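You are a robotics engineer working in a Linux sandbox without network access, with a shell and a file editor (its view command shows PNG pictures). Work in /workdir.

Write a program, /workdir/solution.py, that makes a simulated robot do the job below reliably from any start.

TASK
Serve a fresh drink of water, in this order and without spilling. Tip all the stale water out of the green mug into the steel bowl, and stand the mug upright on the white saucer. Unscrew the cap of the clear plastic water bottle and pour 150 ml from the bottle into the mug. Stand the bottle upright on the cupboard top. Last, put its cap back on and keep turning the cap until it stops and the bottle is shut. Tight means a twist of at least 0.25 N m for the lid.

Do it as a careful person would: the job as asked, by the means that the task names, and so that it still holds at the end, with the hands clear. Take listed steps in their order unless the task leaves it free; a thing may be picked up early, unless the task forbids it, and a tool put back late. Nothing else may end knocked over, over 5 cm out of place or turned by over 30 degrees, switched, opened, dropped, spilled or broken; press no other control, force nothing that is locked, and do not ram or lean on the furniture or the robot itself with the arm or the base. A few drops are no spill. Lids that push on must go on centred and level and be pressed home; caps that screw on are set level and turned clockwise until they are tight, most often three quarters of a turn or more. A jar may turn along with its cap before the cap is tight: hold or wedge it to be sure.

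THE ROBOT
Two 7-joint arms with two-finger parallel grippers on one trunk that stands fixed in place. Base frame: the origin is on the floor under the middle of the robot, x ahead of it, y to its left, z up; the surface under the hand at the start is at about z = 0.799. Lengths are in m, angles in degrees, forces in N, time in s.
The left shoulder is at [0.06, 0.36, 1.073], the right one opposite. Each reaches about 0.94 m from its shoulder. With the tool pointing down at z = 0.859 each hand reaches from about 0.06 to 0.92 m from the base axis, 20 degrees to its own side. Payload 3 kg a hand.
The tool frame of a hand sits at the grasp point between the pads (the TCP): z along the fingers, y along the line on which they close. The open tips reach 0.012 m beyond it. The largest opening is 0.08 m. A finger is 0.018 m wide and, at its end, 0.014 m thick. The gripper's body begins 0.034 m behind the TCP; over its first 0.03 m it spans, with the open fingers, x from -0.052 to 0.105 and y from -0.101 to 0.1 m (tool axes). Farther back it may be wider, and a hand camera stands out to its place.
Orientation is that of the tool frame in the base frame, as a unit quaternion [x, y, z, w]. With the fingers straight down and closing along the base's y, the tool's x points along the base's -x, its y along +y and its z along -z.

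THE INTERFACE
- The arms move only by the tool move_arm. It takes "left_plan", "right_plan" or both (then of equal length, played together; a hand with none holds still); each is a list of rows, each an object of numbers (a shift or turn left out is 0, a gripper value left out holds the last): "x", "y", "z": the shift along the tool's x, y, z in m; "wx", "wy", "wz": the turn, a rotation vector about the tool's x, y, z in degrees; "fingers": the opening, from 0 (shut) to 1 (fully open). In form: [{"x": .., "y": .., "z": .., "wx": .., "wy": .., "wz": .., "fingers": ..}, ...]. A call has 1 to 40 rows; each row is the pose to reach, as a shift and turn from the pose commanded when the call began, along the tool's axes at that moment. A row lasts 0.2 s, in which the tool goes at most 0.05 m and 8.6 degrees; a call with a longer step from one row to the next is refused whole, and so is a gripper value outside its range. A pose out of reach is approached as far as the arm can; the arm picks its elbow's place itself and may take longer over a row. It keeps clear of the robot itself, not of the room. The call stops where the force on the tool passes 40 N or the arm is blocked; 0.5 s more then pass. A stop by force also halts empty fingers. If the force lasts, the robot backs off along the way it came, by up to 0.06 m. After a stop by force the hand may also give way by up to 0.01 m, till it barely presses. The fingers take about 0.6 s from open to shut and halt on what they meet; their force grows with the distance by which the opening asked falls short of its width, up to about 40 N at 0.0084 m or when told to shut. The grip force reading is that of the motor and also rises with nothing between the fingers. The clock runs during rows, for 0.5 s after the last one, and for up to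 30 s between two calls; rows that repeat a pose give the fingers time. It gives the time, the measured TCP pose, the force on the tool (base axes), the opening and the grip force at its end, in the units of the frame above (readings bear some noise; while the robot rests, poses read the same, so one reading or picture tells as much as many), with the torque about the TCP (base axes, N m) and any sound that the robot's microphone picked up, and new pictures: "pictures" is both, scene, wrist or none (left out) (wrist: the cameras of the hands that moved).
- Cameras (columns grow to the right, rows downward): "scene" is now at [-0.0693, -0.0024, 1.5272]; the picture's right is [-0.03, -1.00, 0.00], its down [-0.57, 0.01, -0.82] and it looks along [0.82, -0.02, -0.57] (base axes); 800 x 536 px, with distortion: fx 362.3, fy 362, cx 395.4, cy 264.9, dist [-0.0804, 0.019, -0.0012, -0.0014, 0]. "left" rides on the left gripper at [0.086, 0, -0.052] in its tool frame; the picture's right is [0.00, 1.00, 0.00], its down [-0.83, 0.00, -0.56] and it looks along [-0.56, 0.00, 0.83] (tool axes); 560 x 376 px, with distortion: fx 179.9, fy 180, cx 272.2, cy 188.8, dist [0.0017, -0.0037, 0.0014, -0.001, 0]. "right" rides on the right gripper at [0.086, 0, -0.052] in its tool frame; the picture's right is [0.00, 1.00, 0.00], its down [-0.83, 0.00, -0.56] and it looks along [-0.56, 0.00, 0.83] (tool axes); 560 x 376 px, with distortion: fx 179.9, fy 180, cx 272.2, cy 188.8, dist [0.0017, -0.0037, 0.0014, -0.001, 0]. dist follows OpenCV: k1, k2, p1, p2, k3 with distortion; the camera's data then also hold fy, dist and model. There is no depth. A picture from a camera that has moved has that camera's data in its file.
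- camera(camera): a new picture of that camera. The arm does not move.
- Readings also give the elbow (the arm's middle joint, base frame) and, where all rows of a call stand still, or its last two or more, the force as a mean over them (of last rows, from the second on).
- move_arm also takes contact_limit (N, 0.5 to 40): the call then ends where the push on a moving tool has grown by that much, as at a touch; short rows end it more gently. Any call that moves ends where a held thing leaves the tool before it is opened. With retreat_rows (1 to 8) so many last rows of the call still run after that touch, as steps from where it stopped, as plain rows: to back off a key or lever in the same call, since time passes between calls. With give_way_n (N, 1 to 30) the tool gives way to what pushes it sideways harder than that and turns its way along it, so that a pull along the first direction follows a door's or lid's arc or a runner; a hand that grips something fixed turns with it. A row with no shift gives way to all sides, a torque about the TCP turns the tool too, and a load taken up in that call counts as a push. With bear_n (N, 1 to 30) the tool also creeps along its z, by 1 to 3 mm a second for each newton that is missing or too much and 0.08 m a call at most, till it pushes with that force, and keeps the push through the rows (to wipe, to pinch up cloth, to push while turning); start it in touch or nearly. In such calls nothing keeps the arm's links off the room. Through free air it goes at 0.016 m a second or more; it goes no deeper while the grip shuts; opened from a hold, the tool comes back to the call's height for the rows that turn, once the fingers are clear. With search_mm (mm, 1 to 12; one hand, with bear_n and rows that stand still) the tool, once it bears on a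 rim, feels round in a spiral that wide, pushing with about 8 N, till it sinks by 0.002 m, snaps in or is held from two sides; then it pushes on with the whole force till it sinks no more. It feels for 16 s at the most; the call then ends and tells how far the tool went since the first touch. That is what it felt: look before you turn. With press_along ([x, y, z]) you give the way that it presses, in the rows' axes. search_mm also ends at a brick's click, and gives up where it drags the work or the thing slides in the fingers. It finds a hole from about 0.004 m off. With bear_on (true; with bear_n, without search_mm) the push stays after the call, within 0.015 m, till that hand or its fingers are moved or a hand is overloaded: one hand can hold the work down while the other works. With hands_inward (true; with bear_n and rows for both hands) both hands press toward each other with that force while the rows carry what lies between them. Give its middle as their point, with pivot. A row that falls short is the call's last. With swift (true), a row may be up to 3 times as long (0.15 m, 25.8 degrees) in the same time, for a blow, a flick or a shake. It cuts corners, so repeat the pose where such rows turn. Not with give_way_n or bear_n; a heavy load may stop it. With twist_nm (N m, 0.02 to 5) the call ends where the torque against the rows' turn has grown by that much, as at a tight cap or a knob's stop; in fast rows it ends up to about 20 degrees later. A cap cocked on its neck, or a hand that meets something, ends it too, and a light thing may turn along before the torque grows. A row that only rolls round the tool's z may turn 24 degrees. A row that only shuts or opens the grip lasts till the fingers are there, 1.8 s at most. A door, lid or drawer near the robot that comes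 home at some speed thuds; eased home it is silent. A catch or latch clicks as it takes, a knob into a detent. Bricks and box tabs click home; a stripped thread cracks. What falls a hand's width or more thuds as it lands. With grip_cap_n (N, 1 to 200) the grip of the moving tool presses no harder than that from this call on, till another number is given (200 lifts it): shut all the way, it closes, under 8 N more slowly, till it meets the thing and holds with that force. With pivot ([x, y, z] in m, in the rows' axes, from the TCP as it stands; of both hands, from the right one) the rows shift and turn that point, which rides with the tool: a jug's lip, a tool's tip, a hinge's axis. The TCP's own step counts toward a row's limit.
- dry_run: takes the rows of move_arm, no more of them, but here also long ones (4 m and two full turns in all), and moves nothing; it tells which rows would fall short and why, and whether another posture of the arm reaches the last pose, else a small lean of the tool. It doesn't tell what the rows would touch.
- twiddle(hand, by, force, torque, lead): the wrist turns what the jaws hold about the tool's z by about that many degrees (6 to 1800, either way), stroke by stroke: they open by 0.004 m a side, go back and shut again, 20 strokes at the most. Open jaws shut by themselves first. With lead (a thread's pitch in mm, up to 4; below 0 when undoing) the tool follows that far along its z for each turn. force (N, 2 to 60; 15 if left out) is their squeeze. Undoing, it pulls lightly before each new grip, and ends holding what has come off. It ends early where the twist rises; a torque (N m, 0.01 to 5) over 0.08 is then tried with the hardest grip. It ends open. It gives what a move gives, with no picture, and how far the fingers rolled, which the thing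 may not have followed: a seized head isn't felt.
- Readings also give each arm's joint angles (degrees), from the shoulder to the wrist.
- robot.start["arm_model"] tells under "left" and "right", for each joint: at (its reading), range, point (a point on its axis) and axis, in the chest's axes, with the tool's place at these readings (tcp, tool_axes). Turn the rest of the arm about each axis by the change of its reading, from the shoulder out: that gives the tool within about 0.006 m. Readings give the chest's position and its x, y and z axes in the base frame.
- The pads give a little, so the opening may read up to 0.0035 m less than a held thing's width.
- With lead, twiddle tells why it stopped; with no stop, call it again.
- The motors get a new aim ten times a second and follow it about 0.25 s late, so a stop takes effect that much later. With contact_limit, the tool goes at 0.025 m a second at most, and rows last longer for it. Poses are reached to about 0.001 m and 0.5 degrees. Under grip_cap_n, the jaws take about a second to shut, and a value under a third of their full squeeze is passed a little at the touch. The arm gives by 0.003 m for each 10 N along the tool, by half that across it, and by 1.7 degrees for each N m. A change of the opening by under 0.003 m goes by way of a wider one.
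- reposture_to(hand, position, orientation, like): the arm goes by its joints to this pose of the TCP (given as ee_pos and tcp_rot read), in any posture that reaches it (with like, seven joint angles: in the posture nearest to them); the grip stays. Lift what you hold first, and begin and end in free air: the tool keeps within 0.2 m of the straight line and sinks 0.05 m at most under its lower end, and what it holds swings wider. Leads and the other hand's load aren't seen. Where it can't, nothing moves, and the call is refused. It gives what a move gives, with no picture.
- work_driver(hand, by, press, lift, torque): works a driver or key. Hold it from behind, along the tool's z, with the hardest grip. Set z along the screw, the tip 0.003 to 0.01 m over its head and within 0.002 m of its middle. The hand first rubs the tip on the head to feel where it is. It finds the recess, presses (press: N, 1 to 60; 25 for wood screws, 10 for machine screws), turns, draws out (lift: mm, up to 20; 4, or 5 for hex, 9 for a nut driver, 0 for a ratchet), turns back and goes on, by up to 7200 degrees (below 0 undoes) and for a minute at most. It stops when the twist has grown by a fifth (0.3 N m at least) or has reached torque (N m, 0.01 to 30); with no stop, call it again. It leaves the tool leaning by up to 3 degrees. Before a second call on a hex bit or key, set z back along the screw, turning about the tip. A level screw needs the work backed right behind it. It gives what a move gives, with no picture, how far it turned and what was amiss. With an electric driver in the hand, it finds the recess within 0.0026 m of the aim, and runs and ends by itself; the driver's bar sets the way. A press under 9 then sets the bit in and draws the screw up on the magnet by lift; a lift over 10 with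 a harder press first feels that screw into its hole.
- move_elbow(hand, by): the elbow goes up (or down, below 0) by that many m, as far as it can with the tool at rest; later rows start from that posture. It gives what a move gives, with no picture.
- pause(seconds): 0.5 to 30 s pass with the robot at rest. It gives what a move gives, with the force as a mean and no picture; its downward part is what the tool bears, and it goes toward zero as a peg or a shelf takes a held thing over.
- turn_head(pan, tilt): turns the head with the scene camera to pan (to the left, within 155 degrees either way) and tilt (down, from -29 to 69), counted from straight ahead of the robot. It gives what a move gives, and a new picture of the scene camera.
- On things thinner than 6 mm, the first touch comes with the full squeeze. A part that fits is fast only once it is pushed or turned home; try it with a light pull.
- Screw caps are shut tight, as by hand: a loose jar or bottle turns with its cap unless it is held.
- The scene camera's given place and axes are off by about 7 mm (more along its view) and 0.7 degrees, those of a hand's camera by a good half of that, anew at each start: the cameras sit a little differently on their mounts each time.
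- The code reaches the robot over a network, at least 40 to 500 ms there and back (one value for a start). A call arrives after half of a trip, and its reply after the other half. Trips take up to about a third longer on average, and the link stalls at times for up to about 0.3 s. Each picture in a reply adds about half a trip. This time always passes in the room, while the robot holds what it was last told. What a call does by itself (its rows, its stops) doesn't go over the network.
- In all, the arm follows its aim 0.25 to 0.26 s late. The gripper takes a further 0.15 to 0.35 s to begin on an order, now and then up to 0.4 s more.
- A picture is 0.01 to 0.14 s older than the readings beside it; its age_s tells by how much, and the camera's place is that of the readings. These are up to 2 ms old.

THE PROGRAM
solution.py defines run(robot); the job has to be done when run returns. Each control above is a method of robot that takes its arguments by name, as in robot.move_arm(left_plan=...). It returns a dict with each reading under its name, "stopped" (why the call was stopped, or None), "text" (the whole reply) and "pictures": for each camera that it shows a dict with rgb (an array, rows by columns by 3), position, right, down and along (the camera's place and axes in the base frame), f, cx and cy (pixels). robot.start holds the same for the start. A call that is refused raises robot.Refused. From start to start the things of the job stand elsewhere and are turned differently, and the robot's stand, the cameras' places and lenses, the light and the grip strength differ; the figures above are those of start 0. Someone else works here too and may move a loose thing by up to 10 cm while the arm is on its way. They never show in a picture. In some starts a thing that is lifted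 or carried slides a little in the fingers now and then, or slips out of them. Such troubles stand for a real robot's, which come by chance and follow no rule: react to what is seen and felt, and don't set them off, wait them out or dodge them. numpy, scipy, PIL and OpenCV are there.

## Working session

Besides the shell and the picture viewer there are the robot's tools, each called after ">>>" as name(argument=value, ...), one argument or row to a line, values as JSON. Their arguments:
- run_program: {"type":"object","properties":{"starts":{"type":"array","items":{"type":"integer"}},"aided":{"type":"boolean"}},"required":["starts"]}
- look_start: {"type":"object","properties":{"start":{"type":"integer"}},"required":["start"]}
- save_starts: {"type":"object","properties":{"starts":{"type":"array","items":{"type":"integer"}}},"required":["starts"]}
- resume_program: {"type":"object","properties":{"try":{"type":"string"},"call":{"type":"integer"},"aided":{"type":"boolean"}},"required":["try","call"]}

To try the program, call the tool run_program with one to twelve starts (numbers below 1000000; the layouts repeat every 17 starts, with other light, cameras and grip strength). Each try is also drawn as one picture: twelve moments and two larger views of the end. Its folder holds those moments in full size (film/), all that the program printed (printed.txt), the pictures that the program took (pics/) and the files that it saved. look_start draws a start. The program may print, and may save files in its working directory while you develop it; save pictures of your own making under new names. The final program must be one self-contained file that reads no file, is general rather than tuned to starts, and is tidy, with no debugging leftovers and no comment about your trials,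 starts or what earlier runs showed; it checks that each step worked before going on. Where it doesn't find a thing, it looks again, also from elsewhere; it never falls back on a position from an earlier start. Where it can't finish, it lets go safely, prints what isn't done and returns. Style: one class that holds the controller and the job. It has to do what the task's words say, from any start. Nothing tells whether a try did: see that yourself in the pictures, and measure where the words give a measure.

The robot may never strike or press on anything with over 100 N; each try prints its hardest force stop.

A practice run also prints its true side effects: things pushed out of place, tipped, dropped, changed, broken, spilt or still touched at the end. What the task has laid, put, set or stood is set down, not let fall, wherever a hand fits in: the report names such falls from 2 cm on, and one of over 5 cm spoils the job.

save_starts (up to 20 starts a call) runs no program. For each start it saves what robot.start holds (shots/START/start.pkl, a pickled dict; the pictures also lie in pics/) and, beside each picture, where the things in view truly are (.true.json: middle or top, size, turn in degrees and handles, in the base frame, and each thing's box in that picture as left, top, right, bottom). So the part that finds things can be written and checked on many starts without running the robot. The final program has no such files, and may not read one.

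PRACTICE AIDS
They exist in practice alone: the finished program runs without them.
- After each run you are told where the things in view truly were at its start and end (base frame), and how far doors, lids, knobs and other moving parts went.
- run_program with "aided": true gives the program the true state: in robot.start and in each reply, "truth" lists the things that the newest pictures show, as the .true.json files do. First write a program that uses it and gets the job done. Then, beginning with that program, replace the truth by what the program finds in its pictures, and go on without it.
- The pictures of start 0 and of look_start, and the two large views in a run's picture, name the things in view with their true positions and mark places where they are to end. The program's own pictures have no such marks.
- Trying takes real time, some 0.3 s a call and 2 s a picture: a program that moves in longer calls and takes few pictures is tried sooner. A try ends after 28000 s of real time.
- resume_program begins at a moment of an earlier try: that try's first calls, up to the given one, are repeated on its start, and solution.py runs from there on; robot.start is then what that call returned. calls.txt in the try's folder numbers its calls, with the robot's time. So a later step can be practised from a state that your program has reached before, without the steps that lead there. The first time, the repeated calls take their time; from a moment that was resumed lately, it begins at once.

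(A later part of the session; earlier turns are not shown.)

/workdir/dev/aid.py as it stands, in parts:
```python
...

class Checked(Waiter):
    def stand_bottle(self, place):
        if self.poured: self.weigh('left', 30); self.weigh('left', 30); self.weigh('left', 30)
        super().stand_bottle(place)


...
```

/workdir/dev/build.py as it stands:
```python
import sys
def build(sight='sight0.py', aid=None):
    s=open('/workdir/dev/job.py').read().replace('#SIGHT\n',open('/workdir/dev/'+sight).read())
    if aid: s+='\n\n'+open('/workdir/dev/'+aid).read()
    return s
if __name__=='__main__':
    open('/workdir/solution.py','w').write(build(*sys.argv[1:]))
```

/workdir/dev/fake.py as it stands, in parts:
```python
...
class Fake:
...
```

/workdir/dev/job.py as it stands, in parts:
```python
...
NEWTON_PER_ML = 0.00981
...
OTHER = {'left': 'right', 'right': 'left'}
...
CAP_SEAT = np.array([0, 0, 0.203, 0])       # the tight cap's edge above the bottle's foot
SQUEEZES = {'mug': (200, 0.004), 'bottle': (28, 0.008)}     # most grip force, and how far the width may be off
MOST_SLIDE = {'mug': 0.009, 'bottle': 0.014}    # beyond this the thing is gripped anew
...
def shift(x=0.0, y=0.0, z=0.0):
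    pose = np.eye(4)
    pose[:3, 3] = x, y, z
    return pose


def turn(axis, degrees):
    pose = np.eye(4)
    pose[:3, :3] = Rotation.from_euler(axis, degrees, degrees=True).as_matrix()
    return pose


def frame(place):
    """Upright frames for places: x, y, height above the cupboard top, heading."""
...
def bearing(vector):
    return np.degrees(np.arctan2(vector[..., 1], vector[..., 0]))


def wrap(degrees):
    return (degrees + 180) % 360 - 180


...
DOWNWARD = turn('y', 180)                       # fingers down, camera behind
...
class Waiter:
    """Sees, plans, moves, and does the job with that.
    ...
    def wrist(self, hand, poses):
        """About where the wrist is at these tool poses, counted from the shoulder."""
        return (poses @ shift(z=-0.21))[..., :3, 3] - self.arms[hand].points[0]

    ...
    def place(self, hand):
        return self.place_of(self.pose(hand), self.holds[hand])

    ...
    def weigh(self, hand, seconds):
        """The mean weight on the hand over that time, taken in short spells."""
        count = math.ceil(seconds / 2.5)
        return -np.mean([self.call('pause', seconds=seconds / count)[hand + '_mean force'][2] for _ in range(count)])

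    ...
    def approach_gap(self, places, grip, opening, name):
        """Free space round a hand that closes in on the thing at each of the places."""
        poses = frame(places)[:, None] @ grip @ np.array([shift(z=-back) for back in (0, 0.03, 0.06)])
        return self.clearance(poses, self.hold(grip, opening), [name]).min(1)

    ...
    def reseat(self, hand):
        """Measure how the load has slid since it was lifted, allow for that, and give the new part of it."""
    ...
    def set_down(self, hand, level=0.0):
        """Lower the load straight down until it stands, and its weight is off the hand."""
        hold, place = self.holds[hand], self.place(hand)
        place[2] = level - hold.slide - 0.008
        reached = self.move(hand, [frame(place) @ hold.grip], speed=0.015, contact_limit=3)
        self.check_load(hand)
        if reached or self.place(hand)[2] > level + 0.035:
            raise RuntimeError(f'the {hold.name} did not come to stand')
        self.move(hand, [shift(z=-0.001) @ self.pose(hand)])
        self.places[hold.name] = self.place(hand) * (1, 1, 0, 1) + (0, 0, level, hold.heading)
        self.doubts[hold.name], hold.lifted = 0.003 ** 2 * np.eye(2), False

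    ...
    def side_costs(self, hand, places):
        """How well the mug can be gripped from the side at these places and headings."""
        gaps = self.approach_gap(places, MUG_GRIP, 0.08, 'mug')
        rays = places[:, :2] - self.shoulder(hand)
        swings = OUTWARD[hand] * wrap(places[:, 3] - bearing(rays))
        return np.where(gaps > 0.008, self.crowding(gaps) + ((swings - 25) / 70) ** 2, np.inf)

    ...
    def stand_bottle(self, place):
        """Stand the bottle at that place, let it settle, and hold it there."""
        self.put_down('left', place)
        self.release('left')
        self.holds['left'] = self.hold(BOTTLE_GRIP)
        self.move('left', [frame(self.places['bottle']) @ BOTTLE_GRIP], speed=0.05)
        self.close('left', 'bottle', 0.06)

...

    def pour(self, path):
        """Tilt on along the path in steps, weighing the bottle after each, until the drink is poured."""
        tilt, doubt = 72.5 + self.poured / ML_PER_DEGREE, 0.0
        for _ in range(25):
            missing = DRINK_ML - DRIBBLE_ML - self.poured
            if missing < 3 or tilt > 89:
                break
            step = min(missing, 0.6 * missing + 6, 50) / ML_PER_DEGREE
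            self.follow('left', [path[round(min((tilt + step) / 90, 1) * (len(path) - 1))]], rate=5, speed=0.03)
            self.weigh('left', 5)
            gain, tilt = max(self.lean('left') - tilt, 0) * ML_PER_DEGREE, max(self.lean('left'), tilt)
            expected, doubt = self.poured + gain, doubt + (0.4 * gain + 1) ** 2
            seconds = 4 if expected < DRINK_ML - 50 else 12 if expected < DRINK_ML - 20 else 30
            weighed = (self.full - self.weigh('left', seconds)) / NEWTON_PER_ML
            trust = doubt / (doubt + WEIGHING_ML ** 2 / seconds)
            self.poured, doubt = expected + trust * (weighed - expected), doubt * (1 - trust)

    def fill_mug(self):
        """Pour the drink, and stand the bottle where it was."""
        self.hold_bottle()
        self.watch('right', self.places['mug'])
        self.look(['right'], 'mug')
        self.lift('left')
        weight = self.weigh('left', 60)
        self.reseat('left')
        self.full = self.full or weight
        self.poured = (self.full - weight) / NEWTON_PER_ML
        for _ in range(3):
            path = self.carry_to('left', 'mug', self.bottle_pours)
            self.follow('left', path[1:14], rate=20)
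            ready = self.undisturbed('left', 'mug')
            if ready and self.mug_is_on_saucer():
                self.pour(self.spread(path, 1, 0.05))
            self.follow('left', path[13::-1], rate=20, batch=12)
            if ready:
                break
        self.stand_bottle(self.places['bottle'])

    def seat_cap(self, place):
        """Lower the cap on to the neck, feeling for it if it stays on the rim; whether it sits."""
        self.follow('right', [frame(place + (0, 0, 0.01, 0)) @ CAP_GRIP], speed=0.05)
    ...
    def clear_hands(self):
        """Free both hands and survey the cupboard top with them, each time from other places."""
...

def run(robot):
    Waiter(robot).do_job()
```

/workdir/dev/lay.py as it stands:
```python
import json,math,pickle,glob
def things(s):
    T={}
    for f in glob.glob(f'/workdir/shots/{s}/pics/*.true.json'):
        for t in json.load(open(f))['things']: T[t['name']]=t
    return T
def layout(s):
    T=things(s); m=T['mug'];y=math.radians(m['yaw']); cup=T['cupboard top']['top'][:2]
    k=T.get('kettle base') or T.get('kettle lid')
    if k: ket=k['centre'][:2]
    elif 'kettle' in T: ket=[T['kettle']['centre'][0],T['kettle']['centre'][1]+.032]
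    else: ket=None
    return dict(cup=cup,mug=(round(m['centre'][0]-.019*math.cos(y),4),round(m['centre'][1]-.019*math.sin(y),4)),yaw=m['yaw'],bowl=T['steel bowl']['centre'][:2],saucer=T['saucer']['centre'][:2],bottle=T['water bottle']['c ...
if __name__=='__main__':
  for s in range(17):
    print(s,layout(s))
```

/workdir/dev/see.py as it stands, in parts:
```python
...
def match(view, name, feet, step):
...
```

```bash
cd /workdir; cat /tmp/bash_jobs.1000/1c7d85116daf/stdout | tail -n +2 | cut -c1-260; grep -v "^    \(probe\|ahead\|up\)" runs/013_start47/printed.txt | head -24 | cut -c1-140; ls runs/013_start47
```

```text
31 FAIL cpu 28 sim 88 ml 0 margin 51 [] 12 ['moved mug [0.827 0.052]', ' the mug is no longer where it was', ' there is no room to grip the mug', ': the mug is not emptied; the mug is not on the saucer; the drink is not poured']
34 FAIL cpu 8 sim 109 ml 0 margin 57 [0.04] 15 ['moved mug [0.745 0.059]', ' the mug is no longer where it was', 'slide mug 16', 'slide mug 20', ' the mug did not come to stand']
43 FAIL cpu 19 sim 85 ml 0 margin 60 [] 12 ['moved mug [ 0.935 -0.114]', ' the mug is no longer where it was', ' there is no room to grip the mug', ': the mug is not emptied; the mug is not on the saucer; the drink is not poured']
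31
0 28 24.3 0.0604 0.0601 moved 1 [36.0, 0.0, -1.0] []
1 28 26.2 0.0588 0.0585 moved 1 [36.0, -1.0, 2.0] []
2 28 25.2 0.0595 0.0592 moved 1 [36.0, -0.0, 2.0] []
3 28 27.0 0.0599 0.0614 moved 8 [17.0, -8.0, -1.0] []
    stuck [17.0, -8.0, -1.0] [0.647, 0.094, 0.906] 13.0 0 [-0.01, -0.01, 0.17] 0.0801
    down [25.0, -8.0, -1.0] [0.647, 0.094, 0.906] 13.0 0 [0.04, -0.06, -0.03] 0.0801
4 28 25.2 0.0599 0.06 moved 2 [36.0, -1.0, 1.0] []
5 28 25.2 0.0597 0.0599 moved 1 [36.0, -0.0, 3.0] []
6 28 25.5 0.0602 0.0597 moved 1 [36.0, -0.0, 0.0] []
7 28 26.3 0.0588 0.0587 moved 1 [36.0, -0.0, 3.0] []
8 28 23.8 0.0591 0.0591 moved 1 [36.0, -0.0, 0.0] []
9 28 25.7 0.0606 0.0596 moved 1 [35.0, 0.0, 1.0] []
10 28 25.6 0.0601 0.0598 moved 1 [36.0, -0.0, 2.0] []
11 28 25.5 0.0601 0.06 moved 1 [36.0, 0.0, 1.0] []
12 28 26.1 0.06 0.0595 moved 9 [36.0, 8.0, 5.0] []
    stuck [35.0, 8.0, 5.0] [0.637, 0.081, 0.906] 19.0 0 [0.35, 0.22, 0.56] 0.08
    down [43.0, 8.0, 5.0] [0.637, 0.081, 0.906] 19.0 0 [0.34, 0.03, 0.25] 0.08
13 28 24.2 0.0597 0.0597 moved 1 [36.0, -0.0, 1.0] []
14 28 23.8 0.0601 0.0598 moved 1 [36.0, -1.0, 1.0] []
15 28 28.4 0.0587 0.0585 moved 3 [14.0, -1.0, -2.0] []
16 28 27.9 0.0601 0.0595 moved 9 [17.0, -10.0, 1.0] []
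    stuck [16.0, -9.0, 2.0] [0.65, 0.094, 0.906] 29.0 0 [0.06, -0.37, 0.05] 0.0802
    down [24.0, -9.0, 3.0] [0.65, 0.094, 0.906] 29.0 0 [0.16, 0.06, -0.12] 0.0802
17 28 30.2 0.0599 0.0614 moved 9 [37.0, 9.0, -3.0] []
calls.txt
film
film.png
pics
printed.txt
solution.py
stuck12.png
stuck16.png
stuck17.png
stuck3.png
```

```bash
cd /workdir/dev; sed -i "s/'bottle': (28, 0.008)/'bottle': (33, 0.008)/" job.py; export OMP_NUM_THREADS=1; python3 fake.py msv 34 2>&1 | cut -c1-170 | head -30
```

```text
{'mug': (array([0.653, 0.059]), -147), 'bottle': (array([0.645, 0.173]), 0), 'saucer': (array([ 0.691, -0.108]), 0), 'bowl': (array([0.895, 0.079]), 0)} [0.791, -0.1]
   repo right [ 0.68 -0.21  1.2 ] [ 11.  15.   3.  80.  -1.  85. -66.] gap 0.123 zmin 1.196
   repo left [0.68 0.33 1.2 ] [  3.  11.   0.  85.  -0.  84. -77.] gap 0.127 zmin 1.200
   repo right [0.596 0.059 1.2  ] [ 16.  28.  32.  65. -14.  91. -30.] gap 0.125 zmin 1.193
Trouble: the mug is no longer where it was
   repo right [ 0.72 -0.34  1.2 ] [-23.  23.  33.  73. -12.  88. -72.] gap 0.126 zmin 1.200
   repo left [0.72 0.46 1.2 ] [ -6.  22.  -4.  70.   1.  88. -89.] gap 0.148 zmin 1.200
   repo left [0.681 0.083 1.2  ] [ 27.  25.  -4.  65.   1.  90. -82.] gap 0.133 zmin 1.200
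   grip left 0.006 [0.71  0.069 0.871] [ 26.  42.  -3.  86.   2.  52. -82.]
   down mug [0.658 0.04  0.8  ] -18 [ 50.  41. -24.  88.  19.  56.  43.]
Trouble: the mug did not come to stand
   repo right [ 0.727 -0.23   1.2  ] [-10.  28.  31.  65. -14.  91. -62.] gap 0.187 zmin 1.200
   down mug [0.745 0.059 0.8  ] -147 [ 26.  39.  -3.  86.   2.  55. -82.]
Trouble: the mug did not come to stand
   repo right [ 0.66 -0.22  1.2 ] [-15.  12.  33.  86.  -6.  84. -63.] gap 0.170 zmin 1.200
   down mug [0.745 0.059 0.8  ] -147 [ 26.  39.  -3.  86.   2.  55. -82.]
Trouble: the mug did not come to stand
   repo right [ 0.68 -0.21  1.2 ] [-13.  17.  33.  80.  -9.  86. -61.] gap 0.170 zmin 1.200
   down mug [0.745 0.059 0.8  ] -147 [ 26.  39.  -3.  86.   2.  55. -82.]
Trouble: the mug did not come to stand
   repo right [ 0.72 -0.34  1.2 ] [-19.  22.  27.  73. -10.  88. -73.] gap 0.183 zmin 1.200
   down mug [0.745 0.059 0.8  ] -147 [ 26.  39.  -3.  86.   2.  55. -82.]
Trouble: the mug did not come to stand
   repo right [ 0.727 -0.23   1.2  ] [ -8.  27.  28.  65. -12.  91. -63.] gap 0.187 zmin 1.200
   down mug [0.745 0.059 0.8  ] -147 [ 26.  39.  -3.  86.   2.  55. -82.]
Trouble: the mug did not come to stand
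   repo right [ 0.66 -0.22  1.2 ] [-11.  11.  27.  86.  -5.  84. -64.] gap 0.166 zmin 1.200
   down mug [0.745 0.059 0.8  ] -147 [ 26.  39.  -3.  86.   2.  55. -82.]
Trouble: the mug did not come to stand
   repo right [ 0.68 -0.21  1.2 ] [ -9.  16.  27.  80.  -7.  85. -62.] gap 0.166 zmin 1.200
```

```bash
cd /workdir/dev; python3 - <<'E'
s=open('job.py').read()
a="if reached or self.place(hand)[2] > level + 0.035:"
assert a in s
open('job.py','w').write(s.replace(a,"if reached:"))
E
export OMP_NUM_THREADS=1; cat > t11.py <<'E'
from fake import *
for k,mode,xy in ((31,'q',(0.827,0.052)),(43,'q',(0.935,-0.114))):
    f=Fake(k,mode,False); W=Waiter(f); f.W=W; print(k,{n:(o[:2,3],round(bearing(o[:3,0]))) for n,o in f.obj.items()},f.L['cup'])
    f.obj['mug'][:2,3]=xy; W.clear_hands(); mug=W.places['mug']
    for hand in OTHER:
      for lean in (0,20,35,50):
        best=[]
        for side in (-1,1):
            grip = shift(0, side * 0.0365, 0.071) @ turn('y', -lean) @ DOWNWARD
            headings = np.arange(-180, 180, 15.0); headings = headings[np.abs(wrap(headings + side * 90 - mug[3])) > 45]
            places = np.stack(np.broadcast_arrays(*mug[:3], headings), 1)
            gaps=W.approach_gap(places, grip, 0.036, 'mug'); reach=np.linalg.norm(W.wrist(hand,frame(places)@grip),axis=-1)
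            ok=gaps>0.01
            best.append((round(float(reach[ok].min()),3),int((ok&(reach<.785)).sum())) if ok.any() else None)
        print(hand,lean,best)
      turns = np.arange(-56, 57, 7.0); places = np.stack(np.broadcast_arrays(*mug[:3], wrap(mug[3] + turns)), 1); print(W.side_costs(hand,places).round(1))
E
python3 t11.py
```

```text
31 {'mug': (array([0.752, 0.059]), -151), 'bottle': (array([0.667, 0.359]), 0), 'saucer': (array([ 0.689, -0.111]), 0), 'bowl': (array([ 0.929, -0.056]), 0)} [0.841, -0.15]
left 0 [(0.789, 0), (0.789, 0)]
left 20 [(0.775, 1), (0.745, 5)]
left 35 [(0.732, 1), (0.701, 5)]
left 50 [(0.699, 1), (0.665, 5)]
[inf inf inf inf inf inf inf inf inf inf inf inf inf inf inf inf inf]
right 0 [(0.844, 0), (0.844, 0)]
right 20 [(0.79, 0), (0.79, 0)]
right 35 [(0.748, 1), (0.745, 5)]
right 50 [(0.716, 1), (0.709, 4)]
[inf inf inf inf inf inf inf inf inf inf inf inf inf inf inf inf inf]
43 {'mug': (array([ 0.87 , -0.115]), 4), 'bottle': (array([0.667, 0.197]), 0), 'saucer': (array([ 0.741, -0.158]), 0), 'bowl': (array([0.868, 0.042]), 0)} [0.841, -0.15]
left 0 [(0.958, 0), (0.958, 0)]
left 20 [(0.923, 0), (0.914, 0)]
left 35 [(0.875, 0), (0.872, 0)]
left 50 [None, (1.053, 0)]
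[inf inf inf inf inf inf inf inf inf inf inf inf inf inf inf inf inf]
right 0 [(0.873, 0), (0.873, 0)]
right 20 [(0.829, 0), (0.829, 0)]
right 35 [(0.785, 1), (0.785, 1)]
right 50 [None, (0.846, 0)]
[inf inf inf inf inf inf inf inf inf inf inf inf inf inf inf inf inf]
```

```bash
cd /workdir/dev; python3 - <<'E'
s=open('job.py').read()
def rep(a,b,n=1):
    global s
    assert s.count(a)==n,(a,s.count(a)); s=s.replace(a,b)
rep("""        weight = self.weigh('left', 60)
        self.reseat('left')
        self.full = self.full or weight
        self.poured = (self.full - weight) / NEWTON_PER_ML
""","""        self.weigh_bottle()
""")
rep("""            if ready:
                break
        self.stand_bottle(self.places['bottle'])
""","""            if ready:
                break
        self.weigh_bottle()
        print(f'By its weight, the bottle has given {self.poured:.0f} ml.')
        self.stand_bottle(self.places['bottle'])
""")
rep("""    def pour(self, path):
""","""    def weigh_bottle(self):
        \"\"\"Find how much has left the lifted bottle since it was first weighed.\"\"\"
        weight = self.weigh('left', 60)
        self.reseat('left')
        self.full = self.full or weight
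        self.poured = (self.full - weight) / NEWTON_PER_ML

    def pour(self, path):
""")
open('job.py','w').write(s)
s=open('aid.py').read()
i=s.index('class Checked'); j=s.index('def run(robot)')
s=s[:i]+s[j:].replace('Checked','Waiter')
open('aid.py','w').write(s)
E
cat > pours.py <<'E'
import sys,re,glob,numpy as np
for d in sorted(glob.glob('/workdir/runs/%s_*'%sys.argv[1])):
    groups=[];wall=slow=0;prev=None
    for l in open(d+'/log.txt'):
        m=re.match(r' *\d+ w *(\d+)',l)
        if not m: continue
        slow=max(slow,int(m.group(1))-wall); wall=int(m.group(1))
        m=re.search(r'pause +(\S+) +([\d.]+) L\[.*?, .*?, (.*?)\] R.* lean (\S+) est (\S+)',l)
        if not m or not('pour/' in m[1] or 'weigh_bottle' in m[1]): prev=None; continue
        if prev is None: groups.append([])
        prev=1; groups[-1].append((-float(m[3]),float(m[4]),float(m[2]),'pour/' in m[1]))
    out=[]
    for g in groups:
        u=g[2:] if g[0][3] else g; u=u or g
        out.append(('%.1f:'%g[-1][1] if g[0][3] else 'W')+'%.0f'%((4.135-np.average([x[0] for x in u],weights=[x[2] for x in u]))/.00981))
    print(d[-2:],'wall %d slowest %d |'%(wall,slow),' '.join(out))
E
export OMP_NUM_THREADS=1; python3 fake.py q 3 | cut -c1-200;  python3 fake.py ms 34 | cut -c1-300; python3 build.py sight1.py aid.py; python3 -c "import ast;ast.parse(open('/workdir/solution.py').read())"
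```

```text
3 ok cpu 9 sim 479 ml 142 margin 12 [0.1, 0.05] 1 ['eight, the bottle has given 143 ml.']
34 ok cpu 14 sim 578 ml 149 margin 4 [0.1, 0.05] 5 ['moved mug [0.745 0.059]', ' the mug is no longer where it was', 'slide mug 16', 'slide mug 20', 'eight, the bottle has given 153 ml.']
```

>>> run_program(
  starts=[42,47,50,51,52,53,54,55,56,57,58],
  aided=true,
)

```text
start 42: the program ran to its end; ended at 560 s after 231 calls; force stops 0; side effects: none; picture: runs/014_start42/film.png
truly, at the start (base frame, m): mug middle [0.666, 0.012, 0.847], turned 144.0 degrees; steel bowl middle [0.917, -0.027, 0.835], turned -139.0 degrees; saucer middle [0.691, -0.158, 0.81], turned -90.0 degrees; water bottle middle [0.625, 0.348, 0.906], turned -17.0 degrees; cupboard top top [0.791, -0.15, 0.8], turned -90.0 degrees; lid middle [0.625, 0.348, 1.01], turned -18.0 degrees; kettle lid middle [0.832, 0.295, 1.015], turned to -0.0 degrees (shut 0.0, open 82.0); kettle middle [0.831, 0.267, 0.914], turned -90.0 degrees; kettle switch middle [0.734, 0.242, 0.838], turned to 0.0 degrees (shut 0.0, open 14.0); box lid middle [0.711, -0.32, 0.897], turned -90.0 degrees; kettle base middle [0.831, 0.298, 0.811], turned -90.0 degrees
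truly, at the end (base frame, m): mug middle [0.709, -0.152, 0.854], turned 12.0 degrees; steel bowl middle [0.917, -0.027, 0.835], turned -139.0 degrees; saucer middle [0.691, -0.158, 0.81], turned -90.0 degrees; water bottle middle [0.647, 0.074, 0.906], turned -35.0 degrees; cupboard top top [0.791, -0.15, 0.8], turned -90.0 degrees; kettle lid middle [0.832, 0.295, 1.015], turned to -0.0 degrees (shut 0.0, open 82.0); box lid middle [0.711, -0.32, 0.897], turned -90.0 degrees; gift box middle [0.711, -0.32, 0.848], turned -90.0 degrees; surface cleaner bottle trigger middle [0.911, -0.613, 1.025], turned to -0.0 degrees (shut 0.0, open 20.0); kettle middle [0.831, 0.267, 0.914], turned -90.0 degrees; kettle base plug middle [1.008, 0.39, 0.94], turned -90.0 degrees; tongs middle [0.845, -0.345, 0.815], turned -90.0 degrees; kettle switch middle [0.734, 0.242, 0.838], turned to 0.0 degrees (shut 0.0, open 14.0); dial middle [0.921, -0.21, 0.848], turned to 0.0 degrees (shut 0.0, open 355.0); lid middle [0.647, 0.074, 1.01], turned 76.0 degrees; kettle base middle [0.831, 0.298, 0.811], turned -90.0 degrees
truly, parts that move: kettle lid turns from 0 (shut) to 82 (open) degrees: -0 at the start, -0 to -0 on the way, -0 at the end; kettle switch turns from 0 (shut) to 14 (open) degrees: 0 at the start, 0 to 0 on the way, 0 at the end; dial turns from 0 (shut) to 355 (open) degrees: 0 at the start, 0 to 0 on the way, 0 at the end; left cupboard door turns from 0 (shut) to 108 (open) degrees: 0 at the start, 0 to 0 on the way, 0 at the end; surface cleaner bottle trigger turns from 0 (shut) to 20 (open) degrees: -0 at the start, -0 to -0 on the way, -0 at the end
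By its weight, the bottle has given 147 ml.

start 47: the program ran to its end; ended at 607 s after 254 calls; force stops 0; side effects: none; picture: runs/014_start47/film.png
truly, at the start (base frame, m): mug middle [0.692, 0.008, 0.847], turned 47.0 degrees; steel bowl middle [0.91, -0.056, 0.835], turned -165.0 degrees; saucer middle [0.667, -0.206, 0.81], turned 180.0 degrees; water bottle middle [0.607, 0.159, 0.906], turned 10.0 degrees; cupboard top top [0.791, -0.2, 0.8], turned -90.0 degrees; lid middle [0.607, 0.159, 1.01], turned 10.0 degrees; kettle lid middle [0.832, 0.244, 1.015], turned to -0.0 degrees (shut 0.0, open 82.0); kettle switch middle [0.735, 0.192, 0.838], turned to 0.0 degrees (shut 0.0, open 14.0); kettle middle [0.831, 0.216, 0.914], turned -90.0 degrees; box lid middle [0.711, -0.37, 0.897], turned -90.0 degrees; kettle base middle [0.831, 0.248, 0.811], turned -90.0 degrees; gift box middle [0.711, -0.37, 0.848], turned -90.0 degrees; kettle base plug middle [1.008, 0.34, 0.94], turned -90.0 degrees
truly, at the end (base frame, m): mug middle [0.683, -0.198, 0.854], turned 33.0 degrees; steel bowl middle [0.91, -0.056, 0.835], turned -165.0 degrees; saucer middle [0.667, -0.206, 0.81], turned 180.0 degrees; water bottle middle [0.648, 0.064, 0.906], turned 13.0 degrees; cupboard top top [0.791, -0.2, 0.8], turned -90.0 degrees; kettle lid middle [0.832, 0.244, 1.015], turned to -0.0 degrees (shut 0.0, open 82.0); lid middle [0.648, 0.064, 1.01], turned 128.0 degrees; box lid middle [0.711, -0.37, 0.897], turned -90.0 degrees; kettle middle [0.831, 0.216, 0.914], turned -90.0 degrees; kettle switch middle [0.735, 0.192, 0.838], turned to 0.0 degrees (shut 0.0, open 14.0); gift box middle [0.711, -0.37, 0.848], turned -90.0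 degrees; dial middle [0.921, -0.26, 0.848], turned to 0.0 degrees (shut 0.0, open 355.0); kettle base plug middle [1.008, 0.34, 0.94], turned -90.0 degrees; kettle base middle [0.831, 0.248, 0.811], turned -90.0 degrees; kitchen timer middle [0.921, -0.26, 0.817], turned -90.0 degrees; tongs middle [0.844, -0.395, 0.815], turned -90.0 degrees
truly, parts that move: kettle lid turns from 0 (shut) to 82 (open) degrees: -0 at the start, -0 to -0 on the way, -0 at the end; kettle switch turns from 0 (shut) to 14 (open) degrees: 0 at the start, 0 to 0 on the way, 0 at the end; dial turns from 0 (shut) to 355 (open) degrees: 0 at the start, 0 to 0 on the way, 0 at the end; surface cleaner bottle trigger turns from 0 (shut) to 20 (open) degrees: -0 at the start, -0 to -0 on the way, -0 at the end; left cupboard door turns from 0 (shut) to 108 (open) degrees: 0 at the start, 0 to 0 on the way, 0 at the end
Trouble: the mug has slid too far in the fingers
By its weight, the bottle has given 160 ml.

start 50: the program ran to its end; ended at 620 s after 239 calls; force stops 0; side effects: none; picture: runs/014_start50/film.png
truly, at the start (base frame, m): mug middle [0.642, 0.022, 0.847], turned -88.0 degrees; steel bowl middle [0.926, 0.008, 0.835], turned 59.0 degrees; saucer middle [0.716, -0.136, 0.81], turned 88.0 degrees; water bottle middle [0.622, 0.137, 0.906], turned 176.0 degrees; cupboard top top [0.791, -0.15, 0.8], turned -90.0 degrees; lid middle [0.622, 0.137, 1.01], turned 176.0 degrees; box lid middle [0.711, -0.32, 0.897], turned -90.0 degrees; gift box middle [0.711, -0.32, 0.848], turned -90.0 degrees; kettle lid middle [0.832, 0.294, 1.015], turned to -0.0 degrees (shut 0.0, open 82.0)
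truly, at the end (base frame, m): mug middle [0.73, -0.151, 0.854], turned -44.0 degrees; steel bowl middle [0.926, 0.008, 0.835], turned 59.0 degrees; saucer middle [0.716, -0.136, 0.81], turned 88.0 degrees; water bottle middle [0.647, 0.064, 0.906], turned 175.0 degrees; cupboard top top [0.791, -0.15, 0.8], turned -90.0 degrees; kettle lid middle [0.832, 0.294, 1.015], turned to -0.0 degrees (shut 0.0, open 82.0); box lid middle [0.711, -0.32, 0.897], turned -90.0 degrees; gift box middle [0.711, -0.32, 0.848], turned -90.0 degrees; surface cleaner bottle trigger middle [0.911, -0.614, 1.025], turned to -0.0 degrees (shut 0.0, open 20.0); kettle middle [0.831, 0.266, 0.914], turned -90.0 degrees; kettle base plug middle [1.008, 0.39, 0.94], turned -90.0 degrees; tongs middle [0.844, -0.345, 0.815], turned -90.0 degrees; kettle switch middle [0.735, 0.242, 0.838], turned to 0.0 degrees (shut 0.0, open 14.0); dial middle [0.921, -0.21, 0.848], turned to 0.0 degrees (shut 0.0, open 355.0); kettle base middle [0.831, 0.298, 0.811], turned -90.0 degrees; lid middle [0.647, 0.064, 1.01], turned -76.0 degrees
truly, parts that move: kettle lid turns from 0 (shut) to 82 (open) degrees: -0 at the start, -0 to -0 on the way, -0 at the end; dial turns from 0 (shut) to 355 (open) degrees: 0 at the start, 0 to 0 on the way, 0 at the end; kettle switch turns from 0 (shut) to 14 (open) degrees: 0 at the start, 0 to 0 on the way, 0 at the end; left cupboard door turns from 0 (shut) to 108 (open) degrees: 0 at the start, 0 to 0 on the way, 0 at the end; surface cleaner bottle trigger turns from 0 (shut) to 20 (open) degrees: -0 at the start, -0 to -0 on the way, -0 at the end
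By its weight, the bottle has given 146 ml.

start 51: the program ran to its end; ended at 544 s after 229 calls; force stops 0; side effects: none; picture: runs/014_start51/film.png
truly, at the start (base frame, m): mug middle [0.637, 0.049, 0.847], turned -147.0 degrees; steel bowl middle [0.895, 0.079, 0.835], turned 164.0 degrees; saucer middle [0.691, -0.108, 0.81], turned -90.0 degrees; water bottle middle [0.645, 0.173, 0.906], turned 3.0 degrees; cupboard top top [0.791, -0.1, 0.8], turned -90.0 degrees; lid middle [0.645, 0.173, 1.01], turned 3.0 degrees; kettle lid middle [0.832, 0.344, 1.015], turned to -0.0 degrees (shut 0.0, open 82.0); box lid middle [0.711, -0.27, 0.897], turned -90.0 degrees; kettle switch middle [0.735, 0.292, 0.838], turned to 0.0 degrees (shut 0.0, open 14.0)
truly, at the end (base frame, m): mug middle [0.707, -0.122, 0.854], turned -44.0 degrees; steel bowl middle [0.895, 0.079, 0.835], turned 164.0 degrees; saucer middle [0.691, -0.108, 0.81], turned -90.0 degrees; water bottle middle [0.646, 0.062, 0.906], turned -5.0 degrees; cupboard top top [0.791, -0.1, 0.8], turned -90.0 degrees; kettle lid middle [0.832, 0.344, 1.015], turned to -0.0 degrees (shut 0.0, open 82.0); box lid middle [0.711, -0.27, 0.897], turned -90.0 degrees; surface cleaner bottle trigger middle [0.911, -0.564, 1.025], turned to -0.0 degrees (shut 0.0, open 20.0); kettle middle [0.831, 0.316, 0.914], turned -90.0 degrees; gift box middle [0.711, -0.27, 0.848], turned -90.0 degrees; kettle base plug middle [1.008, 0.44, 0.94], turned -90.0 degrees; kettle switch middle [0.735, 0.292, 0.838], turned to 0.0 degrees (shut 0.0, open 14.0); tongs middle [0.844, -0.295, 0.815], turned -90.0 degrees; kettle base middle [0.831, 0.348, 0.811], turned -90.0 degrees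; sponge middle [0.911, -0.43, 0.816]; dish cloth middle [0.723, -0.532, 0.801]
truly, parts that move: kettle lid turns from 0 (shut) to 82 (open) degrees: -0 at the start, -0 to -0 on the way, -0 at the end; kettle switch turns from 0 (shut) to 14 (open) degrees: 0 at the start, 0 to 0 on the way, 0 at the end; dial turns from 0 (shut) to 355 (open) degrees: 0 at the start, 0 to 0 on the way, 0 at the end; surface cleaner bottle trigger turns from 0 (shut) to 20 (open) degrees: -0 at the start, -0 to -0 on the way, -0 at the end; left cupboard door turns from 0 (shut) to 108 (open) degrees: 0 at the start, 0 to 0 on the way, 0 at the end
By its weight, the bottle has given 151 ml.

start 52: the program ran to its end; ended at 680 s after 277 calls; force stops 0; side effects: none; picture: runs/014_start52/film.png
truly, at the start (base frame, m): mug middle [0.626, 0.003, 0.847], turned -112.0 degrees; steel bowl middle [0.915, -0.042, 0.835], turned -34.0 degrees; saucer middle [0.691, -0.158, 0.81], turned -90.0 degrees; water bottle middle [0.626, 0.26, 0.906], turned -2.0 degrees; cupboard top top [0.791, -0.15, 0.8], turned -90.0 degrees; lid middle [0.626, 0.26, 1.01], turned -2.0 degrees; kettle lid middle [0.832, 0.294, 1.015], turned to -0.0 degrees (shut 0.0, open 82.0); box lid middle [0.711, -0.32, 0.897], turned -90.0 degrees; kettle switch middle [0.735, 0.242, 0.838], turned to 0.0 degrees (shut 0.0, open 14.0); kettle middle [0.831, 0.266, 0.914], turned -90.0 degrees; gift box middle [0.711, -0.32, 0.848], turned -90.0 degrees
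truly, at the end (base frame, m): mug middle [0.706, -0.166, 0.854], turned -41.0 degrees; steel bowl middle [0.915, -0.042, 0.835], turned -34.0 degrees; saucer middle [0.691, -0.158, 0.81], turned -90.0 degrees; water bottle middle [0.65, 0.062, 0.906], turned -10.0 degrees; cupboard top top [0.791, -0.15, 0.8], turned -90.0 degrees; kettle lid middle [0.832, 0.294, 1.015], turned to -0.0 degrees (shut 0.0, open 82.0); lid middle [0.65, 0.062, 1.01], turned 103.0 degrees; box lid middle [0.711, -0.32, 0.897], turned -90.0 degrees; kettle middle [0.831, 0.266, 0.914], turned -90.0 degrees; kettle switch middle [0.735, 0.242, 0.838], turned to 0.0 degrees (shut 0.0, open 14.0); gift box middle [0.711, -0.32, 0.848], turned -90.0 degrees; dial middle [0.921, -0.21, 0.848], turned to 0.0 degrees (shut 0.0, open 355.0); tongs middle [0.844, -0.345, 0.815], turned -90.0 degrees; kettle base middle [0.831, 0.298, 0.811], turned -90.0 degrees; kettle base plug middle [1.008, 0.39, 0.94], turned -90.0 degrees; kitchen timer middle [0.921, -0.21, 0.817], turned -90.0 degrees
truly, parts that move: kettle lid turns from 0 (shut) to 82 (open) degrees: -0 at the start, -0 to -0 on the way, -0 at the end; kettle switch turns from 0 (shut) to 14 (open) degrees: 0 at the start, 0 to 0 on the way, 0 at the end; dial turns from 0 (shut) to 355 (open) degrees: 0 at the start, 0 to 0 on the way, 0 at the end; left cupboard door turns from 0 (shut) to 108 (open) degrees: 0 at the start, 0 to 0 on the way, 0 at the end; surface cleaner bottle trigger turns from 0 (shut) to 20 (open) degrees: -0 at the start, -0 to -0 on the way, -0 at the end
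Trouble: the bottle has slid too far in the fingers
By its weight, the bottle has given 151 ml.

start 53: the program ran to its end; ended at 646 s after 254 calls; force stops 0; side effects: none; picture: runs/014_start53/film.png
truly, at the start (base frame, m): mug middle [0.77, 0.07, 0.847], turned -103.0 degrees; steel bowl middle [0.937, 0.034, 0.835], turned 175.0 degrees; saucer middle [0.668, -0.136, 0.81], turned -98.0 degrees; water bottle middle [0.674, 0.252, 0.906], turned -145.0 degrees; cupboard top top [0.791, -0.15, 0.8], turned -90.0 degrees; lid middle [0.674, 0.252, 1.01], turned -145.0 degrees; box lid middle [0.711, -0.32, 0.897], turned -90.0 degrees; kettle lid middle [0.832, 0.295, 1.015], turned to -0.0 degrees (shut 0.0, open 82.0); gift box middle [0.711, -0.32, 0.848], turned -90.0 degrees; dial middle [0.921, -0.21, 0.848], turned to 0.0 degrees (shut 0.0, open 355.0); kettle switch middle [0.734, 0.242, 0.838], turned to 0.0 degrees (shut 0.0, open 14.0); tongs middle [0.845, -0.345, 0.815], turned -90.0 degrees; kettle middle [0.831, 0.267, 0.914], turned -90.0 degrees; kitchen timer middle [0.921, -0.21, 0.817], turned -90.0 degrees
truly, at the end (base frame, m): mug middle [0.685, -0.145, 0.854], turned -38.0 degrees; steel bowl middle [0.937, 0.034, 0.835], turned 175.0 degrees; saucer middle [0.668, -0.136, 0.81], turned -98.0 degrees; water bottle middle [0.649, 0.064, 0.906], turned -164.0 degrees; cupboard top top [0.791, -0.15, 0.8], turned -90.0 degrees; kettle lid middle [0.832, 0.295, 1.015], turned to -0.0 degrees (shut 0.0, open 82.0); box lid middle [0.711, -0.32, 0.897], turned -90.0 degrees; gift box middle [0.711, -0.32, 0.848], turned -90.0 degrees; surface cleaner bottle trigger middle [0.911, -0.613, 1.025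], turned to -0.0 degrees (shut 0.0, open 20.0); kettle middle [0.831, 0.267, 0.914], turned -90.0 degrees; kettle base plug middle [1.008, 0.39, 0.94], turned -90.0 degrees; tongs middle [0.845, -0.345, 0.815], turned -90.0 degrees; kettle switch middle [0.734, 0.242, 0.838], turned to 0.0 degrees (shut 0.0, open 14.0); dial middle [0.921, -0.21, 0.848], turned to 0.0 degrees (shut 0.0, open 355.0); kettle base middle [0.831, 0.298, 0.811], turned -90.0 degrees; lid middle [0.649, 0.064, 1.01], turned -52.0 degrees
truly, parts that move: kettle lid turns from 0 (shut) to 82 (open) degrees: -0 at the start, -0 to -0 on the way, -0 at the end; dial turns from 0 (shut) to 355 (open) degrees: 0 at the start, 0 to 0 on the way, 0 at the end; kettle switch turns from 0 (shut) to 14 (open) degrees: 0 at the start, 0 to 0 on the way, 0 at the end; left cupboard door turns from 0 (shut) to 108 (open) degrees: 0 at the start, 0 to 0 on the way, 0 at the end; surface cleaner bottle trigger turns from 0 (shut) to 20 (open) degrees: -0 at the start, -0 to -0 on the way, -0 at the end
By its weight, the bottle has given 146 ml.

start 54: the program ran to its end; ended at 584 s after 235 calls; force stops 0; side effects: none; picture: runs/014_start54/film.png
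truly, at the start (base frame, m): mug middle [0.653, 0.141, 0.847], turned -50.0 degrees; steel bowl middle [0.903, 0.006, 0.835], turned -64.0 degrees; saucer middle [0.691, -0.158, 0.81], turned -90.0 degrees; water bottle middle [0.668, 0.357, 0.906], turned 172.0 degrees; cupboard top top [0.791, -0.15, 0.8], turned -90.0 degrees; lid middle [0.668, 0.357, 1.01], turned 172.0 degrees; kettle lid middle [0.832, 0.295, 1.015], turned to -0.0 degrees (shut 0.0, open 82.0); box lid middle [0.711, -0.32, 0.897], turned -90.0 degrees; kettle switch middle [0.734, 0.242, 0.838], turned to 0.0 degrees (shut 0.0, open 14.0); kettle middle [0.831, 0.267, 0.914], turned -90.0 degrees; gift box middle [0.711, -0.32, 0.848], turned -90.0 degrees; kettle base middle [0.831, 0.298, 0.811], turned -90.0 degrees
truly, at the end (base frame, m): mug middle [0.698, -0.175, 0.854], turned -68.0 degrees; steel bowl middle [0.903, 0.006, 0.835], turned -64.0 degrees; saucer middle [0.691, -0.158, 0.81], turned -90.0 degrees; water bottle middle [0.646, 0.078, 0.906], turned 145.0 degrees; cupboard top top [0.791, -0.15, 0.8], turned -90.0 degrees; kettle lid middle [0.832, 0.295, 1.015], turned to -0.0 degrees (shut 0.0, open 82.0); box lid middle [0.711, -0.32, 0.897], turned -90.0 degrees; gift box middle [0.711, -0.32, 0.848], turned -90.0 degrees; surface cleaner bottle trigger middle [0.911, -0.613, 1.025], turned to -0.0 degrees (shut 0.0, open 20.0); kettle middle [0.831, 0.267, 0.914], turned -90.0 degrees; kettle base plug middle [1.008, 0.39, 0.94], turned -90.0 degrees; tongs middle [0.845, -0.345, 0.815], turned -90.0 degrees; kettle switch middle [0.734, 0.242, 0.838], turned to 0.0 degrees (shut 0.0, open 14.0); dial middle [0.921, -0.21, 0.848], turned to 0.0 degrees (shut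 0.0, open 355.0); lid middle [0.646, 0.078, 1.01], turned -150.0 degrees; kettle base middle [0.831, 0.298, 0.811], turned -90.0 degrees
truly, parts that move: kettle lid turns from 0 (shut) to 82 (open) degrees: -0 at the start, -0 to -0 on the way, -0 at the end; kettle switch turns from 0 (shut) to 14 (open) degrees: 0 at the start, 0 to 0 on the way, 0 at the end; dial turns from 0 (shut) to 355 (open) degrees: 0 at the start, 0 to 0 on the way, 0 at the end; left cupboard door turns from 0 (shut) to 108 (open) degrees: 0 at the start, 0 to 0 on the way, 0 at the end; surface cleaner bottle trigger turns from 0 (shut) to 20 (open) degrees: -0 at the start, -0 to -0 on the way, -0 at the end
By its weight, the bottle has given 154 ml.

start 55: the program ran to its end; ended at 640 s after 246 calls; force stops 0; side effects: none; picture: runs/014_start55/film.png
truly, at the start (base frame, m): mug middle [0.692, -0.017, 0.847], turned 166.0 degrees; steel bowl middle [0.876, -0.078, 0.835], turned -85.0 degrees; saucer middle [0.691, -0.158, 0.81], turned -90.0 degrees; water bottle middle [0.659, 0.187, 0.906], turned -72.0 degrees; cupboard top top [0.791, -0.15, 0.8], turned -90.0 degrees; lid middle [0.659, 0.187, 1.01], turned -73.0 degrees; box lid middle [0.711, -0.32, 0.897], turned -90.0 degrees; kettle lid middle [0.832, 0.295, 1.015], turned to -0.0 degrees (shut 0.0, open 82.0); gift box middle [0.711, -0.32, 0.848], turned -90.0 degrees; kettle switch middle [0.734, 0.242, 0.838], turned to 0.0 degrees (shut 0.0, open 14.0); kettle middle [0.831, 0.267, 0.914], turned -90.0 degrees
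truly, at the end (base frame, m): mug middle [0.707, -0.154, 0.854], turned 7.0 degrees; steel bowl middle [0.876, -0.078, 0.835], turned -85.0 degrees; saucer middle [0.691, -0.158, 0.81], turned -90.0 degrees; water bottle middle [0.654, 0.08, 0.906], turned -84.0 degrees; cupboard top top [0.791, -0.15, 0.8], turned -90.0 degrees; kettle lid middle [0.832, 0.295, 1.015], turned to -0.0 degrees (shut 0.0, open 82.0); box lid middle [0.711, -0.32, 0.897], turned -90.0 degrees; gift box middle [0.711, -0.32, 0.848], turned -90.0 degrees; surface cleaner bottle trigger middle [0.911, -0.613, 1.025], turned to -0.0 degrees (shut 0.0, open 20.0); kettle middle [0.831, 0.267, 0.914], turned -90.0 degrees; kettle base plug middle [1.008, 0.39, 0.94], turned -90.0 degrees; tongs middle [0.845, -0.345, 0.815], turned -90.0 degrees; kettle switch middle [0.734, 0.242, 0.838], turned to 0.0 degrees (shut 0.0, open 14.0); dial middle [0.921, -0.21, 0.848], turned to 0.0 degrees (shut 0.0, open 355.0); lid middle [0.654, 0.08, 1.01], turned -38.0 degrees; kettle base middle [0.831, 0.298, 0.811], turned -90.0 degrees
truly, parts that move: kettle lid turns from 0 (shut) to 82 (open) degrees: -0 at the start, -0 to -0 on the way, -0 at the end; kettle switch turns from 0 (shut) to 14 (open) degrees: 0 at the start, 0 to 0 on the way, 0 at the end; dial turns from 0 (shut) to 355 (open) degrees: 0 at the start, 0 to 0 on the way, 0 at the end; left cupboard door turns from 0 (shut) to 108 (open) degrees: 0 at the start, 0 to 0 on the way, 0 at the end; surface cleaner bottle trigger turns from 0 (shut) to 20 (open) degrees: -0 at the start, -0 to -0 on the way, -0 at the end
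By its weight, the bottle has given 144 ml.

start 56: the program ran to its end; ended at 589 s after 240 calls; force stops 0; side effects: none; picture: runs/014_start56/film.png
truly, at the start (base frame, m): mug middle [0.702, 0.0, 0.847], turned 180.0 degrees; steel bowl middle [0.934, 0.052, 0.835], turned -4.0 degrees; saucer middle [0.691, -0.158, 0.81], turned -90.0 degrees; water bottle middle [0.657, 0.119, 0.906], turned 54.0 degrees; cupboard top top [0.791, -0.15, 0.8], turned -90.0 degrees; lid middle [0.657, 0.119, 1.01], turned 54.0 degrees; box lid middle [0.711, -0.32, 0.897], turned -90.0 degrees; kettle lid middle [0.832, 0.294, 1.015], turned to -0.0 degrees (shut 0.0, open 82.0); gift box middle [0.711, -0.32, 0.848], turned -90.0 degrees; kettle switch middle [0.735, 0.242, 0.838], turned to 0.0 degrees (shut 0.0, open 14.0); tongs middle [0.844, -0.345, 0.815], turned -90.0 degrees; kettle middle [0.831, 0.266, 0.914], turned -90.0 degrees; dial middle [0.921, -0.21, 0.848], turned to 0.0 degrees (shut 0.0, open 355.0)
truly, at the end (base frame, m): mug middle [0.706, -0.155, 0.854], turned 15.0 degrees; steel bowl middle [0.934, 0.052, 0.835], turned -4.0 degrees; saucer middle [0.691, -0.158, 0.81], turned -90.0 degrees; water bottle middle [0.644, 0.074, 0.906], turned 54.0 degrees; cupboard top top [0.791, -0.15, 0.8], turned -90.0 degrees; kettle lid middle [0.832, 0.294, 1.015], turned to -0.0 degrees (shut 0.0, open 82.0); box lid middle [0.711, -0.32, 0.897], turned -90.0 degrees; gift box middle [0.711, -0.32, 0.848], turned -90.0 degrees; surface cleaner bottle trigger middle [0.911, -0.614, 1.025], turned to -0.0 degrees (shut 0.0, open 20.0); kettle middle [0.831, 0.266, 0.914], turned -90.0 degrees; kettle base plug middle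 [1.008, 0.39, 0.94], turned -90.0 degrees; tongs middle [0.844, -0.345, 0.815], turned -90.0 degrees; kettle switch middle [0.735, 0.242, 0.838], turned to 0.0 degrees (shut 0.0, open 14.0); dial middle [0.921, -0.21, 0.848], turned to 0.0 degrees (shut 0.0, open 355.0); lid middle [0.644, 0.074, 1.01], turned 129.0 degrees; kettle base middle [0.831, 0.298, 0.811], turned -90.0 degrees
truly, parts that move: kettle lid turns from 0 (shut) to 82 (open) degrees: -0 at the start, -0 to -0 on the way, -0 at the end; kettle switch turns from 0 (shut) to 14 (open) degrees: 0 at the start, 0 to 0 on the way, 0 at the end; dial turns from 0 (shut) to 355 (open) degrees: 0 at the start, 0 to 0 on the way, 0 at the end; surface cleaner bottle trigger turns from 0 (shut) to 20 (open) degrees: -0 at the start, -0 to -0 on the way, -0 at the end; left cupboard door turns from 0 (shut) to 108 (open) degrees: 0 at the start, 0 to 0 on the way, 0 at the end
By its weight, the bottle has given 148 ml.

start 57: the program ran to its end; ended at 663 s after 256 calls; force stops 0; side effects: none; picture: runs/014_start57/film.png
truly, at the start (base frame, m): mug middle [0.609, 0.262, 0.847], turned 95.0 degrees; steel bowl middle [0.864, 0.054, 0.835], turned 92.0 degrees; saucer middle [0.656, 0.031, 0.81], turned -119.0 degrees; water bottle middle [0.619, 0.402, 0.906], turned 132.0 degrees; cupboard top top [0.791, -0.1, 0.8], turned -90.0 degrees; lid middle [0.619, 0.402, 1.01], turned 132.0 degrees; kettle lid middle [0.832, 0.345, 1.015], turned to -0.0 degrees (shut 0.0, open 82.0); box lid middle [0.711, -0.27, 0.897], turned -90.0 degrees
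truly, at the end (base frame, m): mug middle [0.671, 0.041, 0.854], turned 41.0 degrees; steel bowl middle [0.864, 0.054, 0.835], turned 92.0 degrees; saucer middle [0.656, 0.031, 0.81], turned -119.0 degrees; water bottle middle [0.623, 0.16, 0.906], turned 113.0 degrees; cupboard top top [0.791, -0.1, 0.8], turned -90.0 degrees; kettle lid middle [0.832, 0.345, 1.015], turned to -0.0 degrees (shut 0.0, open 82.0); box lid middle [0.711, -0.27, 0.897], turned -90.0 degrees; surface cleaner bottle trigger middle [0.911, -0.563, 1.025], turned to -0.0 degrees (shut 0.0, open 20.0); kettle middle [0.831, 0.317, 0.914], turned -90.0 degrees; lid middle [0.623, 0.16, 1.01], turned 158.0 degrees; gift box middle [0.711, -0.27, 0.848], turned -90.0 degrees; kettle base plug middle [1.008, 0.44, 0.94], turned -90.0 degrees; kettle switch middle [0.734, 0.292, 0.838], turned to 0.0 degrees (shut 0.0, open 14.0); tongs middle [0.845, -0.295, 0.815], turned -90.0 degrees; kettle base middle [0.831, 0.348, 0.811], turned -90.0 degrees; sponge middle [0.911, -0.43, 0.816]
truly, parts that move: kettle lid turns from 0 (shut) to 82 (open) degrees: -0 at the start, -0 to -0 on the way, -0 at the end; dial turns from 0 (shut) to 355 (open) degrees: 0 at the start, 0 to 0 on the way, 0 at the end; kettle switch turns from 0 (shut) to 14 (open) degrees: 0 at the start, 0 to 0 on the way, 0 at the end; left cupboard door turns from 0 (shut) to 108 (open) degrees: 0 at the start, 0 to 0 on the way, 0 at the end; surface cleaner bottle trigger turns from 0 (shut) to 20 (open) degrees: -0 at the start, -0 to -0 on the way, -0 at the end
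By its weight, the bottle has given 154 ml.

start 58: the program ran to its end; ended at 714 s after 269 calls; force stops 0; side effects: none; picture: runs/014_start58/film.png
truly, at the start (base frame, m): mug middle [0.643, 0.203, 0.847], turned 171.0 degrees; steel bowl middle [0.911, -0.002, 0.835], turned -56.0 degrees; saucer middle [0.657, -0.133, 0.81], turned 180.0 degrees; water bottle middle [0.615, 0.096, 0.906], turned 160.0 degrees; cupboard top top [0.791, -0.15, 0.8], turned -90.0 degrees; lid middle [0.615, 0.096, 1.01], turned 160.0 degrees; kettle lid middle [0.832, 0.295, 1.015], turned to -0.0 degrees (shut 0.0, open 82.0); box lid middle [0.711, -0.32, 0.897], turned -90.0 degrees; kettle switch middle [0.734, 0.242, 0.838], turned to 0.0 degrees (shut 0.0, open 14.0); gift box middle [0.711, -0.32, 0.848], turned -90.0 degrees; kettle middle [0.831, 0.267, 0.914], turned -90.0 degrees
truly, at the end (base frame, m): mug middle [0.672, -0.125, 0.854], turned 18.0 degrees; steel bowl middle [0.911, -0.002, 0.835], turned -56.0 degrees; saucer middle [0.657, -0.133, 0.81], turned 180.0 degrees; water bottle middle [0.65, 0.063, 0.906], turned 162.0 degrees; cupboard top top [0.791, -0.15, 0.8], turned -90.0 degrees; kettle lid middle [0.832, 0.295, 1.015], turned to -0.0 degrees (shut 0.0, open 82.0); box lid middle [0.711, -0.32, 0.897], turned -90.0 degrees; gift box middle [0.711, -0.32, 0.848], turned -90.0 degrees; surface cleaner bottle trigger middle [0.911, -0.613, 1.025], turned to -0.0 degrees (shut 0.0, open 20.0); kettle middle [0.831, 0.267, 0.914], turned -90.0 degrees; kettle base plug middle [1.008, 0.39, 0.94], turned -90.0 degrees; tongs middle [0.845, -0.345, 0.815], turned -90.0 degrees; kettle switch middle [0.734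, 0.242, 0.838], turned to 0.0 degrees (shut 0.0, open 14.0); dial middle [0.921, -0.21, 0.848], turned to 0.0 degrees (shut 0.0, open 355.0); kettle base middle [0.831, 0.298, 0.811], turned -90.0 degrees; lid middle [0.65, 0.063, 1.01], turned -90.0 degrees
truly, parts that move: kettle lid turns from 0 (shut) to 82 (open) degrees: -0 at the start, -0 to -0 on the way, -0 at the end; kettle switch turns from 0 (shut) to 14 (open) degrees: 0 at the start, 0 to 0 on the way, 0 at the end; dial turns from 0 (shut) to 355 (open) degrees: 0 at the start, 0 to 0 on the way, 0 at the end; left cupboard door turns from 0 (shut) to 108 (open) degrees: 0 at the start, 0 to 0 on the way, 0 at the end; surface cleaner bottle trigger turns from 0 (shut) to 20 (open) degrees: -0 at the start, -0 to -0 on the way, -0 at the end
By its weight, the bottle has given 149 ml.
```

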